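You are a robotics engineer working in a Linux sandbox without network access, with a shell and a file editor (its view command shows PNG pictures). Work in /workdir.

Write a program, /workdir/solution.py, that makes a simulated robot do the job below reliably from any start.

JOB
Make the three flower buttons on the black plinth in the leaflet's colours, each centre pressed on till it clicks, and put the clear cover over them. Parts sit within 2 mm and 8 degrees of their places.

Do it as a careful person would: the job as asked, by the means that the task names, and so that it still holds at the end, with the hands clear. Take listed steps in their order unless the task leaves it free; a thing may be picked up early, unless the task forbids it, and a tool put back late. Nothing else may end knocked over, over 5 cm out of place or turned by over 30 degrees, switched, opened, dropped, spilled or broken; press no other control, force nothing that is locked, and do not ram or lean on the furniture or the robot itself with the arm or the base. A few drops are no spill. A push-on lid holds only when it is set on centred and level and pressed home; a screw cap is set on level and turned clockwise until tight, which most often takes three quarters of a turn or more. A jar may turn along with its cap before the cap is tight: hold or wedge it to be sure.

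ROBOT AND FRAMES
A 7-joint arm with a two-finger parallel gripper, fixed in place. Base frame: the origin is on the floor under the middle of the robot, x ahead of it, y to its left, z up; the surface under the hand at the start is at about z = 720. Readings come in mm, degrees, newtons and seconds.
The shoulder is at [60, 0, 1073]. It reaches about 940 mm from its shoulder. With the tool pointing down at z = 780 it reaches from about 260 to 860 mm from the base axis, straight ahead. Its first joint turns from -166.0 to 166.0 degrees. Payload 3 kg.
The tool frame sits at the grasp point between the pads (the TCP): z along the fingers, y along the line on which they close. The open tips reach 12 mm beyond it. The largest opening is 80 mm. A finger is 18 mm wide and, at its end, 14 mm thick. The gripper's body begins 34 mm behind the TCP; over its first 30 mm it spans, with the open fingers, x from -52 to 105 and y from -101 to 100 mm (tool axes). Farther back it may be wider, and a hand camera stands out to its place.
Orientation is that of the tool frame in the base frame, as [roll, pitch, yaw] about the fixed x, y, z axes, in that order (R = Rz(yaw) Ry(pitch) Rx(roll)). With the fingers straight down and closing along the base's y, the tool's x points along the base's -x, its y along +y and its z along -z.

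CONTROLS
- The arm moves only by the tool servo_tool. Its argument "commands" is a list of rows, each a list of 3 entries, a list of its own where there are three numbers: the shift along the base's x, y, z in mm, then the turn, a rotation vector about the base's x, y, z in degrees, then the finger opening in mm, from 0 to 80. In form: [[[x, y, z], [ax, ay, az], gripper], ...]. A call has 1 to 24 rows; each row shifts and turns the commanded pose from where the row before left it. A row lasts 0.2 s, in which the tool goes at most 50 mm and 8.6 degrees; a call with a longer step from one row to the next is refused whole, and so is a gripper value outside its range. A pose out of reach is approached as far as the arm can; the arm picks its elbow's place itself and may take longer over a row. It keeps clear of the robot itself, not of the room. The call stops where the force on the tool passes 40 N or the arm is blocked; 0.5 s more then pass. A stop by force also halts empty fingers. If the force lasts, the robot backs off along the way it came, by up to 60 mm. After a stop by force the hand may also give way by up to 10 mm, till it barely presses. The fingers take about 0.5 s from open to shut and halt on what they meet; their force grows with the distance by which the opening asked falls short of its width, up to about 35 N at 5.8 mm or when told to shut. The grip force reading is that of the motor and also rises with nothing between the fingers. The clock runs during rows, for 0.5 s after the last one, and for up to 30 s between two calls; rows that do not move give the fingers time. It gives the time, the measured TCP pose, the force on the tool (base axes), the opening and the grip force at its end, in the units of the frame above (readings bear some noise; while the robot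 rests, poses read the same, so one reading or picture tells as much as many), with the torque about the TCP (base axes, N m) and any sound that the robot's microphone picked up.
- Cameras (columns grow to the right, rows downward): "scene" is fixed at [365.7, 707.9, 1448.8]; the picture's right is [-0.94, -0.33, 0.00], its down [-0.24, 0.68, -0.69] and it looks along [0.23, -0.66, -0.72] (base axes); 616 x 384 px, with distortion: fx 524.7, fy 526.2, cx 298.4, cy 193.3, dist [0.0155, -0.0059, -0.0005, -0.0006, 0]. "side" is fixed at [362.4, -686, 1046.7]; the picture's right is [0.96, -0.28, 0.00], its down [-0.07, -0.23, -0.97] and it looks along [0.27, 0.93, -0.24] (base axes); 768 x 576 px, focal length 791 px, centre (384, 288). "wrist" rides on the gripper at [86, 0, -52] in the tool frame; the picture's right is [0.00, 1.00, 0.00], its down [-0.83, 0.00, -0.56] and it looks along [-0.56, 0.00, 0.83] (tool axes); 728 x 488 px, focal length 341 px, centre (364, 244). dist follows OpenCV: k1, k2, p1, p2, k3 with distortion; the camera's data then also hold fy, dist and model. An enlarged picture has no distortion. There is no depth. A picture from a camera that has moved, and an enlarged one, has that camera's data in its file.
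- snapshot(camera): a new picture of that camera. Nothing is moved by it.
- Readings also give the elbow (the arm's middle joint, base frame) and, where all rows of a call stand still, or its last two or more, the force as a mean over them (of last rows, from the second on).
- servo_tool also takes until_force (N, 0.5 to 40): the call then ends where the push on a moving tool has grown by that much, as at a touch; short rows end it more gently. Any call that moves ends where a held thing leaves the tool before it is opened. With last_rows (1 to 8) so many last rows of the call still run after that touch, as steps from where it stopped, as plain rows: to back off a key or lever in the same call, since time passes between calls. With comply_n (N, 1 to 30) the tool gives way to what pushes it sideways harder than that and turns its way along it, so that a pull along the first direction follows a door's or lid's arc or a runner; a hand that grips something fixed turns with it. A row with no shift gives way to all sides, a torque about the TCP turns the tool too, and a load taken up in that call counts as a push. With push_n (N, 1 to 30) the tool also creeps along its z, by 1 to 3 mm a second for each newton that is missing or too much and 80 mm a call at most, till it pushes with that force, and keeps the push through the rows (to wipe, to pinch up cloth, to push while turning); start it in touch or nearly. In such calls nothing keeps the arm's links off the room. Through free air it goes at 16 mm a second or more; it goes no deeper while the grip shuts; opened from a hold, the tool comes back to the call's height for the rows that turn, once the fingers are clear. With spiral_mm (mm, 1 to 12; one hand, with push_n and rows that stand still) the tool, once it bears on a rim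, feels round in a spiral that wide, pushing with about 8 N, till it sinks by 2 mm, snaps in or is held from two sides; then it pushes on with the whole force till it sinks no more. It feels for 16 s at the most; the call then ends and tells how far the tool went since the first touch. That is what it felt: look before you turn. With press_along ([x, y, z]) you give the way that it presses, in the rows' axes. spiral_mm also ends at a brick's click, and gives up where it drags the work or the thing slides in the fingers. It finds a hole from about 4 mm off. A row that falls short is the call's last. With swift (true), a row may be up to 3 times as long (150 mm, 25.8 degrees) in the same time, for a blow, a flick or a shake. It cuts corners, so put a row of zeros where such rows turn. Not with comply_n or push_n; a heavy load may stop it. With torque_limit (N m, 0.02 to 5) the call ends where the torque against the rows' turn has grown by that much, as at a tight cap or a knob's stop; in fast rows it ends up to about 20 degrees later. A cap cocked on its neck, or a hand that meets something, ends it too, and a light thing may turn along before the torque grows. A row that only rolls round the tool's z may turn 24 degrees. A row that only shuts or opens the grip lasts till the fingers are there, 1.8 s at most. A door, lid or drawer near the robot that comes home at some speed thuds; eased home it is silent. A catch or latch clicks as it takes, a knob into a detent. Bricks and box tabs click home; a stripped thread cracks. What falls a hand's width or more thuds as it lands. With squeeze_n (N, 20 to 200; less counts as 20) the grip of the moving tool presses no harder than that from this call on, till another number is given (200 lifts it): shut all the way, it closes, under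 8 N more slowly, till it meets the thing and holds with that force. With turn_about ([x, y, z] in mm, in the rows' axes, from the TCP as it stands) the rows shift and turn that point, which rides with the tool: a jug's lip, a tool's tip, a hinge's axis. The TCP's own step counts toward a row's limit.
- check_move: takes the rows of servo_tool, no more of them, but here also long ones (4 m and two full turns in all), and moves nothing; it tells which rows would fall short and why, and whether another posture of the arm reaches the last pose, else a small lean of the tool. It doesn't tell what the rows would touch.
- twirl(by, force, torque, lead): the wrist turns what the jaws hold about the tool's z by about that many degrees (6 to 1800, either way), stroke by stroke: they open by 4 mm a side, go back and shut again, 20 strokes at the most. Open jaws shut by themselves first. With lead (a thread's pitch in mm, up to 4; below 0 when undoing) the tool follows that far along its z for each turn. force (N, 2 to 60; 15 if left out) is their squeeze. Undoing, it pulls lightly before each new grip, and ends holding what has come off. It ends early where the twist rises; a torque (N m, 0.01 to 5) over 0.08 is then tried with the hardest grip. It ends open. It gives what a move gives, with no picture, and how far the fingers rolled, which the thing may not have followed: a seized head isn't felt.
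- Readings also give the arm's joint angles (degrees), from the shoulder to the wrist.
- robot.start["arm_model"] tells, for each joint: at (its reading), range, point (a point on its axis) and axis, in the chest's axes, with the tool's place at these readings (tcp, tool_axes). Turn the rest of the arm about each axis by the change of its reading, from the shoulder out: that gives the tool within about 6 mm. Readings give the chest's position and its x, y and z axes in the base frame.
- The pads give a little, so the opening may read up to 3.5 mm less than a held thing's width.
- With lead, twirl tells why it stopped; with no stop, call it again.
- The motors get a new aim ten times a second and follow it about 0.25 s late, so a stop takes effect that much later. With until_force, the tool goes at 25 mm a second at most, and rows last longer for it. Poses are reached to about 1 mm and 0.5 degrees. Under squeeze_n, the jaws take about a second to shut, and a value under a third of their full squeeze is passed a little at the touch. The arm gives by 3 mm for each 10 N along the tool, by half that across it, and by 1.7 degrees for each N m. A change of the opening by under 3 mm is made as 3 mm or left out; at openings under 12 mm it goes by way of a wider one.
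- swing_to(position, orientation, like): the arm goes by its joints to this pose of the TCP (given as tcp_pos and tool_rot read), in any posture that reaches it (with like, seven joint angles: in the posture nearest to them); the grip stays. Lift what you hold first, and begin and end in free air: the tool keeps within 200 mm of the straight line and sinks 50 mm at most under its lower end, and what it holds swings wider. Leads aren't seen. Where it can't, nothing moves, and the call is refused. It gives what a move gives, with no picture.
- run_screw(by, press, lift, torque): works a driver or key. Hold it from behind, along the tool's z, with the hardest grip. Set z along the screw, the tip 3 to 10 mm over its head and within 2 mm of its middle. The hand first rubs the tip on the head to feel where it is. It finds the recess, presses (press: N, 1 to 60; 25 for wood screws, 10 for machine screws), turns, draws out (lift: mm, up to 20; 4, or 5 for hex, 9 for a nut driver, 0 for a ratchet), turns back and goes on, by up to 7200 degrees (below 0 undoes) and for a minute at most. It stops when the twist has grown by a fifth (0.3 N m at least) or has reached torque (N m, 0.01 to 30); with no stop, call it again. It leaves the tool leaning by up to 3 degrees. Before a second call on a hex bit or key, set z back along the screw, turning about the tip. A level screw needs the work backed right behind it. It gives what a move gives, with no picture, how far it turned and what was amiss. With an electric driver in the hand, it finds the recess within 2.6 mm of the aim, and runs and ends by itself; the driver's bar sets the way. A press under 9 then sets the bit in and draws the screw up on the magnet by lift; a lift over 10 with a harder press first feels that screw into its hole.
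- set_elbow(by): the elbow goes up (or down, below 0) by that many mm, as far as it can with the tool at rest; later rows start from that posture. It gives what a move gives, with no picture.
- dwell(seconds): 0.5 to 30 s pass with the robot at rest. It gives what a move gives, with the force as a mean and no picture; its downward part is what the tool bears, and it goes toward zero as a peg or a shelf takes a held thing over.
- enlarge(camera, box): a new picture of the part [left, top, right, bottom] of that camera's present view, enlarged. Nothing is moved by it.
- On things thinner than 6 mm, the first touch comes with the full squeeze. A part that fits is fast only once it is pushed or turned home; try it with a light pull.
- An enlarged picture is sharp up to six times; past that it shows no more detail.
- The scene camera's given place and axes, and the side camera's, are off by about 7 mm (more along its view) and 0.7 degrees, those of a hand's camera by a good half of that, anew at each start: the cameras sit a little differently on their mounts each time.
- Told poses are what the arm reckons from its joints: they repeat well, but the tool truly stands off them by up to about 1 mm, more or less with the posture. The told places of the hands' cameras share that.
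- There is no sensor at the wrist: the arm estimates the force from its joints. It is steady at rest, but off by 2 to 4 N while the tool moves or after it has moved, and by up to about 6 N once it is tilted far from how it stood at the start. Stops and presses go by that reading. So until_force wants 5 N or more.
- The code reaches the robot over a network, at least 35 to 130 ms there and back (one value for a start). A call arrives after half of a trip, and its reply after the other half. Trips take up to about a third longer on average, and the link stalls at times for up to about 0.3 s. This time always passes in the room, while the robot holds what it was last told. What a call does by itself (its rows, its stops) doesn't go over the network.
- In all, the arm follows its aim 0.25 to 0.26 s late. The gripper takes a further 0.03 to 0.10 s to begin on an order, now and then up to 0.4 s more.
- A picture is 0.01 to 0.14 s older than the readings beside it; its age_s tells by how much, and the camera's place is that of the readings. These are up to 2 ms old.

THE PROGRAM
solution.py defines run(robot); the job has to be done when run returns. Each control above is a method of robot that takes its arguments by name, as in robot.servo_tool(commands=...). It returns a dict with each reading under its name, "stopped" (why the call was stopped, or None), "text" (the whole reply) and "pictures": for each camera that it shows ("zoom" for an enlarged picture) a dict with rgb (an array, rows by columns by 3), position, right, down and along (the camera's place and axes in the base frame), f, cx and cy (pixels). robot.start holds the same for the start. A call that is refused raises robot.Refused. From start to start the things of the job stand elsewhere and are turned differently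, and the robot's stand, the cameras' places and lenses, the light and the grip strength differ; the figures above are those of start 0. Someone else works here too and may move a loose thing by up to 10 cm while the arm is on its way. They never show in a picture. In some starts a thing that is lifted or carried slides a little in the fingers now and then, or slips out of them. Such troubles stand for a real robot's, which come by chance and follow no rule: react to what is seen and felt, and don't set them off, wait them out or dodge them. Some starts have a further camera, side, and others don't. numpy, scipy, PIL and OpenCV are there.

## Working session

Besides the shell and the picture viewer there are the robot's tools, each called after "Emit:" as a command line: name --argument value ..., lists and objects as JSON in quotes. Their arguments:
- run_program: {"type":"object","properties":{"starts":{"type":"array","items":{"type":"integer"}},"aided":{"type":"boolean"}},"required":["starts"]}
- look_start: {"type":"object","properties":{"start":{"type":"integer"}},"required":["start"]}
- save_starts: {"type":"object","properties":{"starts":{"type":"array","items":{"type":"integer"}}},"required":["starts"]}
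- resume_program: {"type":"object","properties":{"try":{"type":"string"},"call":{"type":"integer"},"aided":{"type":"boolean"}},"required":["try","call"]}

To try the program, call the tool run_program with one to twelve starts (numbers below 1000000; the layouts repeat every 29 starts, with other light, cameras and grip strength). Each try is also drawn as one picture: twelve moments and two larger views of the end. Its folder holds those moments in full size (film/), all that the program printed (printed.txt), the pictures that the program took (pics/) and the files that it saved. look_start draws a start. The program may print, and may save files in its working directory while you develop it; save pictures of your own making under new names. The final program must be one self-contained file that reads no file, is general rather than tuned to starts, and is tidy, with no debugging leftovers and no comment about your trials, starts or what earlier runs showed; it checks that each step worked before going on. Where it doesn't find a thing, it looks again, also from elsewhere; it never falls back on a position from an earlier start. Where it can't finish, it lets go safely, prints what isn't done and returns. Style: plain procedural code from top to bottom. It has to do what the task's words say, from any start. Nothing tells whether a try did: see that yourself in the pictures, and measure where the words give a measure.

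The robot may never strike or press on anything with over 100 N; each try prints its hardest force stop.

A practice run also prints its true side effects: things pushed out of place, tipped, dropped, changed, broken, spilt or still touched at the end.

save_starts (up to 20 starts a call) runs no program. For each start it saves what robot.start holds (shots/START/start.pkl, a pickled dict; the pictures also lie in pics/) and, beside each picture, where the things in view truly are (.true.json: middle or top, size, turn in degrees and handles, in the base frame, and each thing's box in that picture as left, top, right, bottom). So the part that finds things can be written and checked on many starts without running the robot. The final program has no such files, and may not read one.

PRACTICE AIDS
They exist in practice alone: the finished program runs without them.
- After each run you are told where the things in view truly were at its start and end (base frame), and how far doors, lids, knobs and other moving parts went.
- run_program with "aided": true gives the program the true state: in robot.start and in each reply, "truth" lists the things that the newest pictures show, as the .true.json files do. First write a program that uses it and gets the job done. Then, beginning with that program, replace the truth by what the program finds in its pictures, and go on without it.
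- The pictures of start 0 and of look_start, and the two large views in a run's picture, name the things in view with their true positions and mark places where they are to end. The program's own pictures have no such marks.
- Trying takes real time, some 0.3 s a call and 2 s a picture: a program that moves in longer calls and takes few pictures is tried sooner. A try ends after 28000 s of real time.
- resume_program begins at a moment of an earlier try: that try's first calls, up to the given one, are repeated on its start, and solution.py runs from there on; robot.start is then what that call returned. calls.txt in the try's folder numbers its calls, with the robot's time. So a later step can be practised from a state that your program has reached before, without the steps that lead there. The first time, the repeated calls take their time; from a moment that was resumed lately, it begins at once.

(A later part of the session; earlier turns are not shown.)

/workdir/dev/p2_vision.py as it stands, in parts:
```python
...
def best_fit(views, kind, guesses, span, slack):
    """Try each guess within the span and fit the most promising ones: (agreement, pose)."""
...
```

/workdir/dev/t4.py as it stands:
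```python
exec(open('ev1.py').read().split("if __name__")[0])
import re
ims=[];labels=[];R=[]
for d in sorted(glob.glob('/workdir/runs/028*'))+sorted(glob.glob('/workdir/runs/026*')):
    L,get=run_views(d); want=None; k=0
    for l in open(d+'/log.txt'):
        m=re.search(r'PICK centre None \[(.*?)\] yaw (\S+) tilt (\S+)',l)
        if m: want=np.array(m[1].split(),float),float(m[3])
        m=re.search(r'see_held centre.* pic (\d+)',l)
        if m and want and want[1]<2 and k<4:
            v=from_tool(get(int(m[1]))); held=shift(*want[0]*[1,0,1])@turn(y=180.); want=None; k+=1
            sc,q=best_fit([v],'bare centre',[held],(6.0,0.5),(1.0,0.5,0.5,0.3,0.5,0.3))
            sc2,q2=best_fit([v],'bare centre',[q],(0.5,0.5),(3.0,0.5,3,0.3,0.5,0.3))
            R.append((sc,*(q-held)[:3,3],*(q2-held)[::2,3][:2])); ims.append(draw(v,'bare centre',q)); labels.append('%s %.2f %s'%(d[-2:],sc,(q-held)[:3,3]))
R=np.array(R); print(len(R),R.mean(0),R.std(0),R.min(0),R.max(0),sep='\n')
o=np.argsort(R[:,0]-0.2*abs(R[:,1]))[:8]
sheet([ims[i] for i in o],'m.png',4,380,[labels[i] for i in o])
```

View /workdir/dev/m.png

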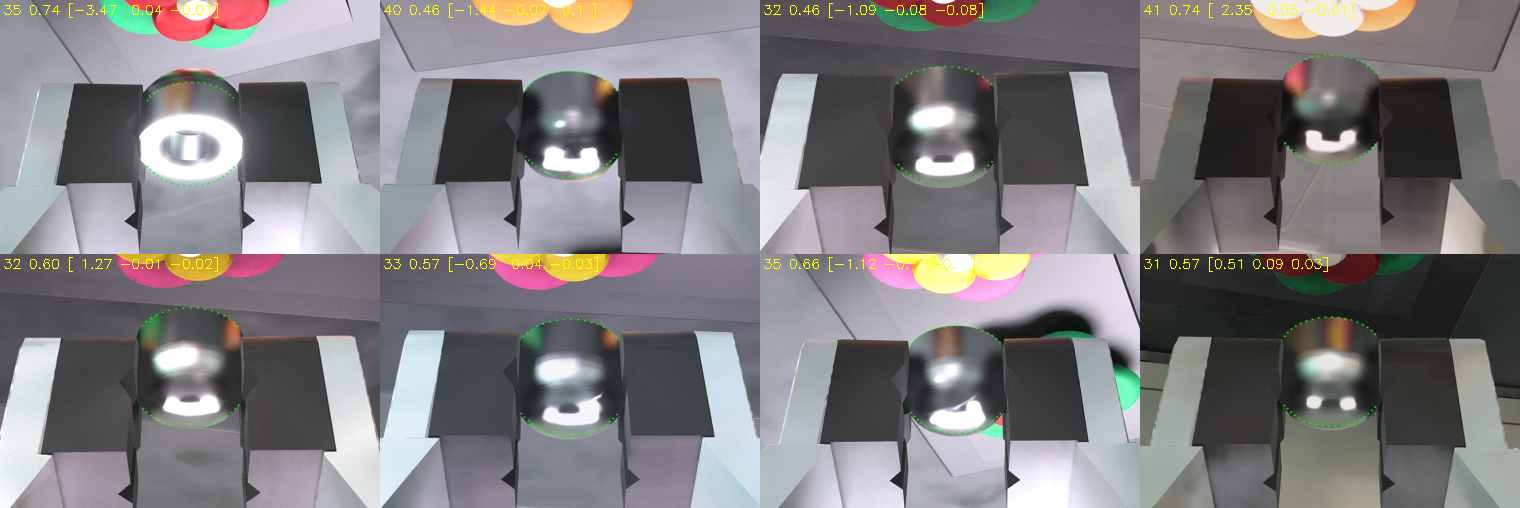

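```bash
cd /workdir/dev; python3 - <<'E'
s=open('t4.py').read()
a=s.index("            sc,q=best_fit"); 
s=s[:a]+"            R.append((v,held))\n"+'''
for wall,rr in ((6.2,7.5),(6.6,7.5),(7.0,7.5),(7.4,7.5),(6.5,5),(7,4),(7,3),(6,4)):
    CENTRE_PROFILE=[(7.5,0)]+[(7.5-rr+rr*np.cos(a),wall+(10-wall)*np.sin(a)) for a in np.radians([0,18,36,54,72,89])]
    A=[]
    for v,held in R:
        sc,q=best_fit([v],'bare centre',[held],(6.0,0.5),(1.0,0.5,0.5,0.3,0.5,0.3))
        sc2,q2=best_fit([v],'bare centre',[q],(0.5,0.5),(3.0,0.5,3,0.3,0.5,0.3))
        A.append((sc,(q-held)[0,3],(q2-held)[2,3]))
    print(wall,rr,np.median(A,0),np.std(A,0))
'''
open('t5.py','w').write(s)
E
python3 t5.py; grep -n 'PICK centre\|PLACE centre' ../runs/028_start35/log.txt | cut -c1-110 | head -12
```

```text
6.2 7.5 [ 0.65 -0.35 -0.81] [0.09 0.89 0.51]
6.6 7.5 [ 0.73 -0.4  -0.4 ] [0.07 0.88 0.64]
7.0 7.5 [ 0.77 -0.38 -0.4 ] [0.09 0.89 0.66]
7.4 7.5 [ 0.81 -0.36 -0.2 ] [0.08 0.76 0.67]
6.5 5 [ 0.84 -0.44 -0.28] [0.1  0.75 0.52]
7 4 [ 0.82 -0.54  0.76] [0.13 0.87 0.54]
7 3 [ 0.56 -0.06  1.49] [0.15 0.8  0.56]
6 4 [ 0.86 -0.44 -0.01] [0.09 0.75 0.46]
356:[317 381s] PICK centre None [ 0.25  0.   12.55] yaw -169.3 tilt 0.0
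377:[336 401s] PLACE centre None 0 True in plinth [ 110.55 -149.63  -24.76] yaw -91.8 tilt 0.5
386:[343 409s] PICK centre None [ 0.62  0.   12.76] yaw -105.9 tilt 0.0
400:[355 422s] PLACE centre None 1 True in plinth [-120.81  -88.35  -26.  ] yaw -87.7 tilt 0.5
411:[364 433s] PICK centre None [ 0.21 -0.   12.86] yaw -129.1 tilt 0.1
560:[509 561s] PLACE centre None 2 False in plinth [-13.08 -84.15 -25.9 ] yaw -87.0 tilt 0.6
571:[518 583s] PICK centre None [ 0.1  -0.   13.24] yaw -119.8 tilt 0.0
689:[633 762s] PLACE centre None 2 False in plinth [ -1.79 -97.69 -25.24] yaw -89.0 tilt 0.5
699:[641 784s] PICK centre None [ 0.36 -0.   13.15] yaw -118.3 tilt 0.0
816:[754 962s] PLACE centre None 2 False in plinth [ -5.15 -94.13 -25.39] yaw -90.4 tilt 0.5
828:[764 983s] PICK centre None [ 0.09  0.   12.67] yaw -119.7 tilt 0.0
948:[881 1165s] PLACE centre None 2 False in plinth [ -8.16 -91.71 -25.53] yaw -89.2 tilt 0.5
```

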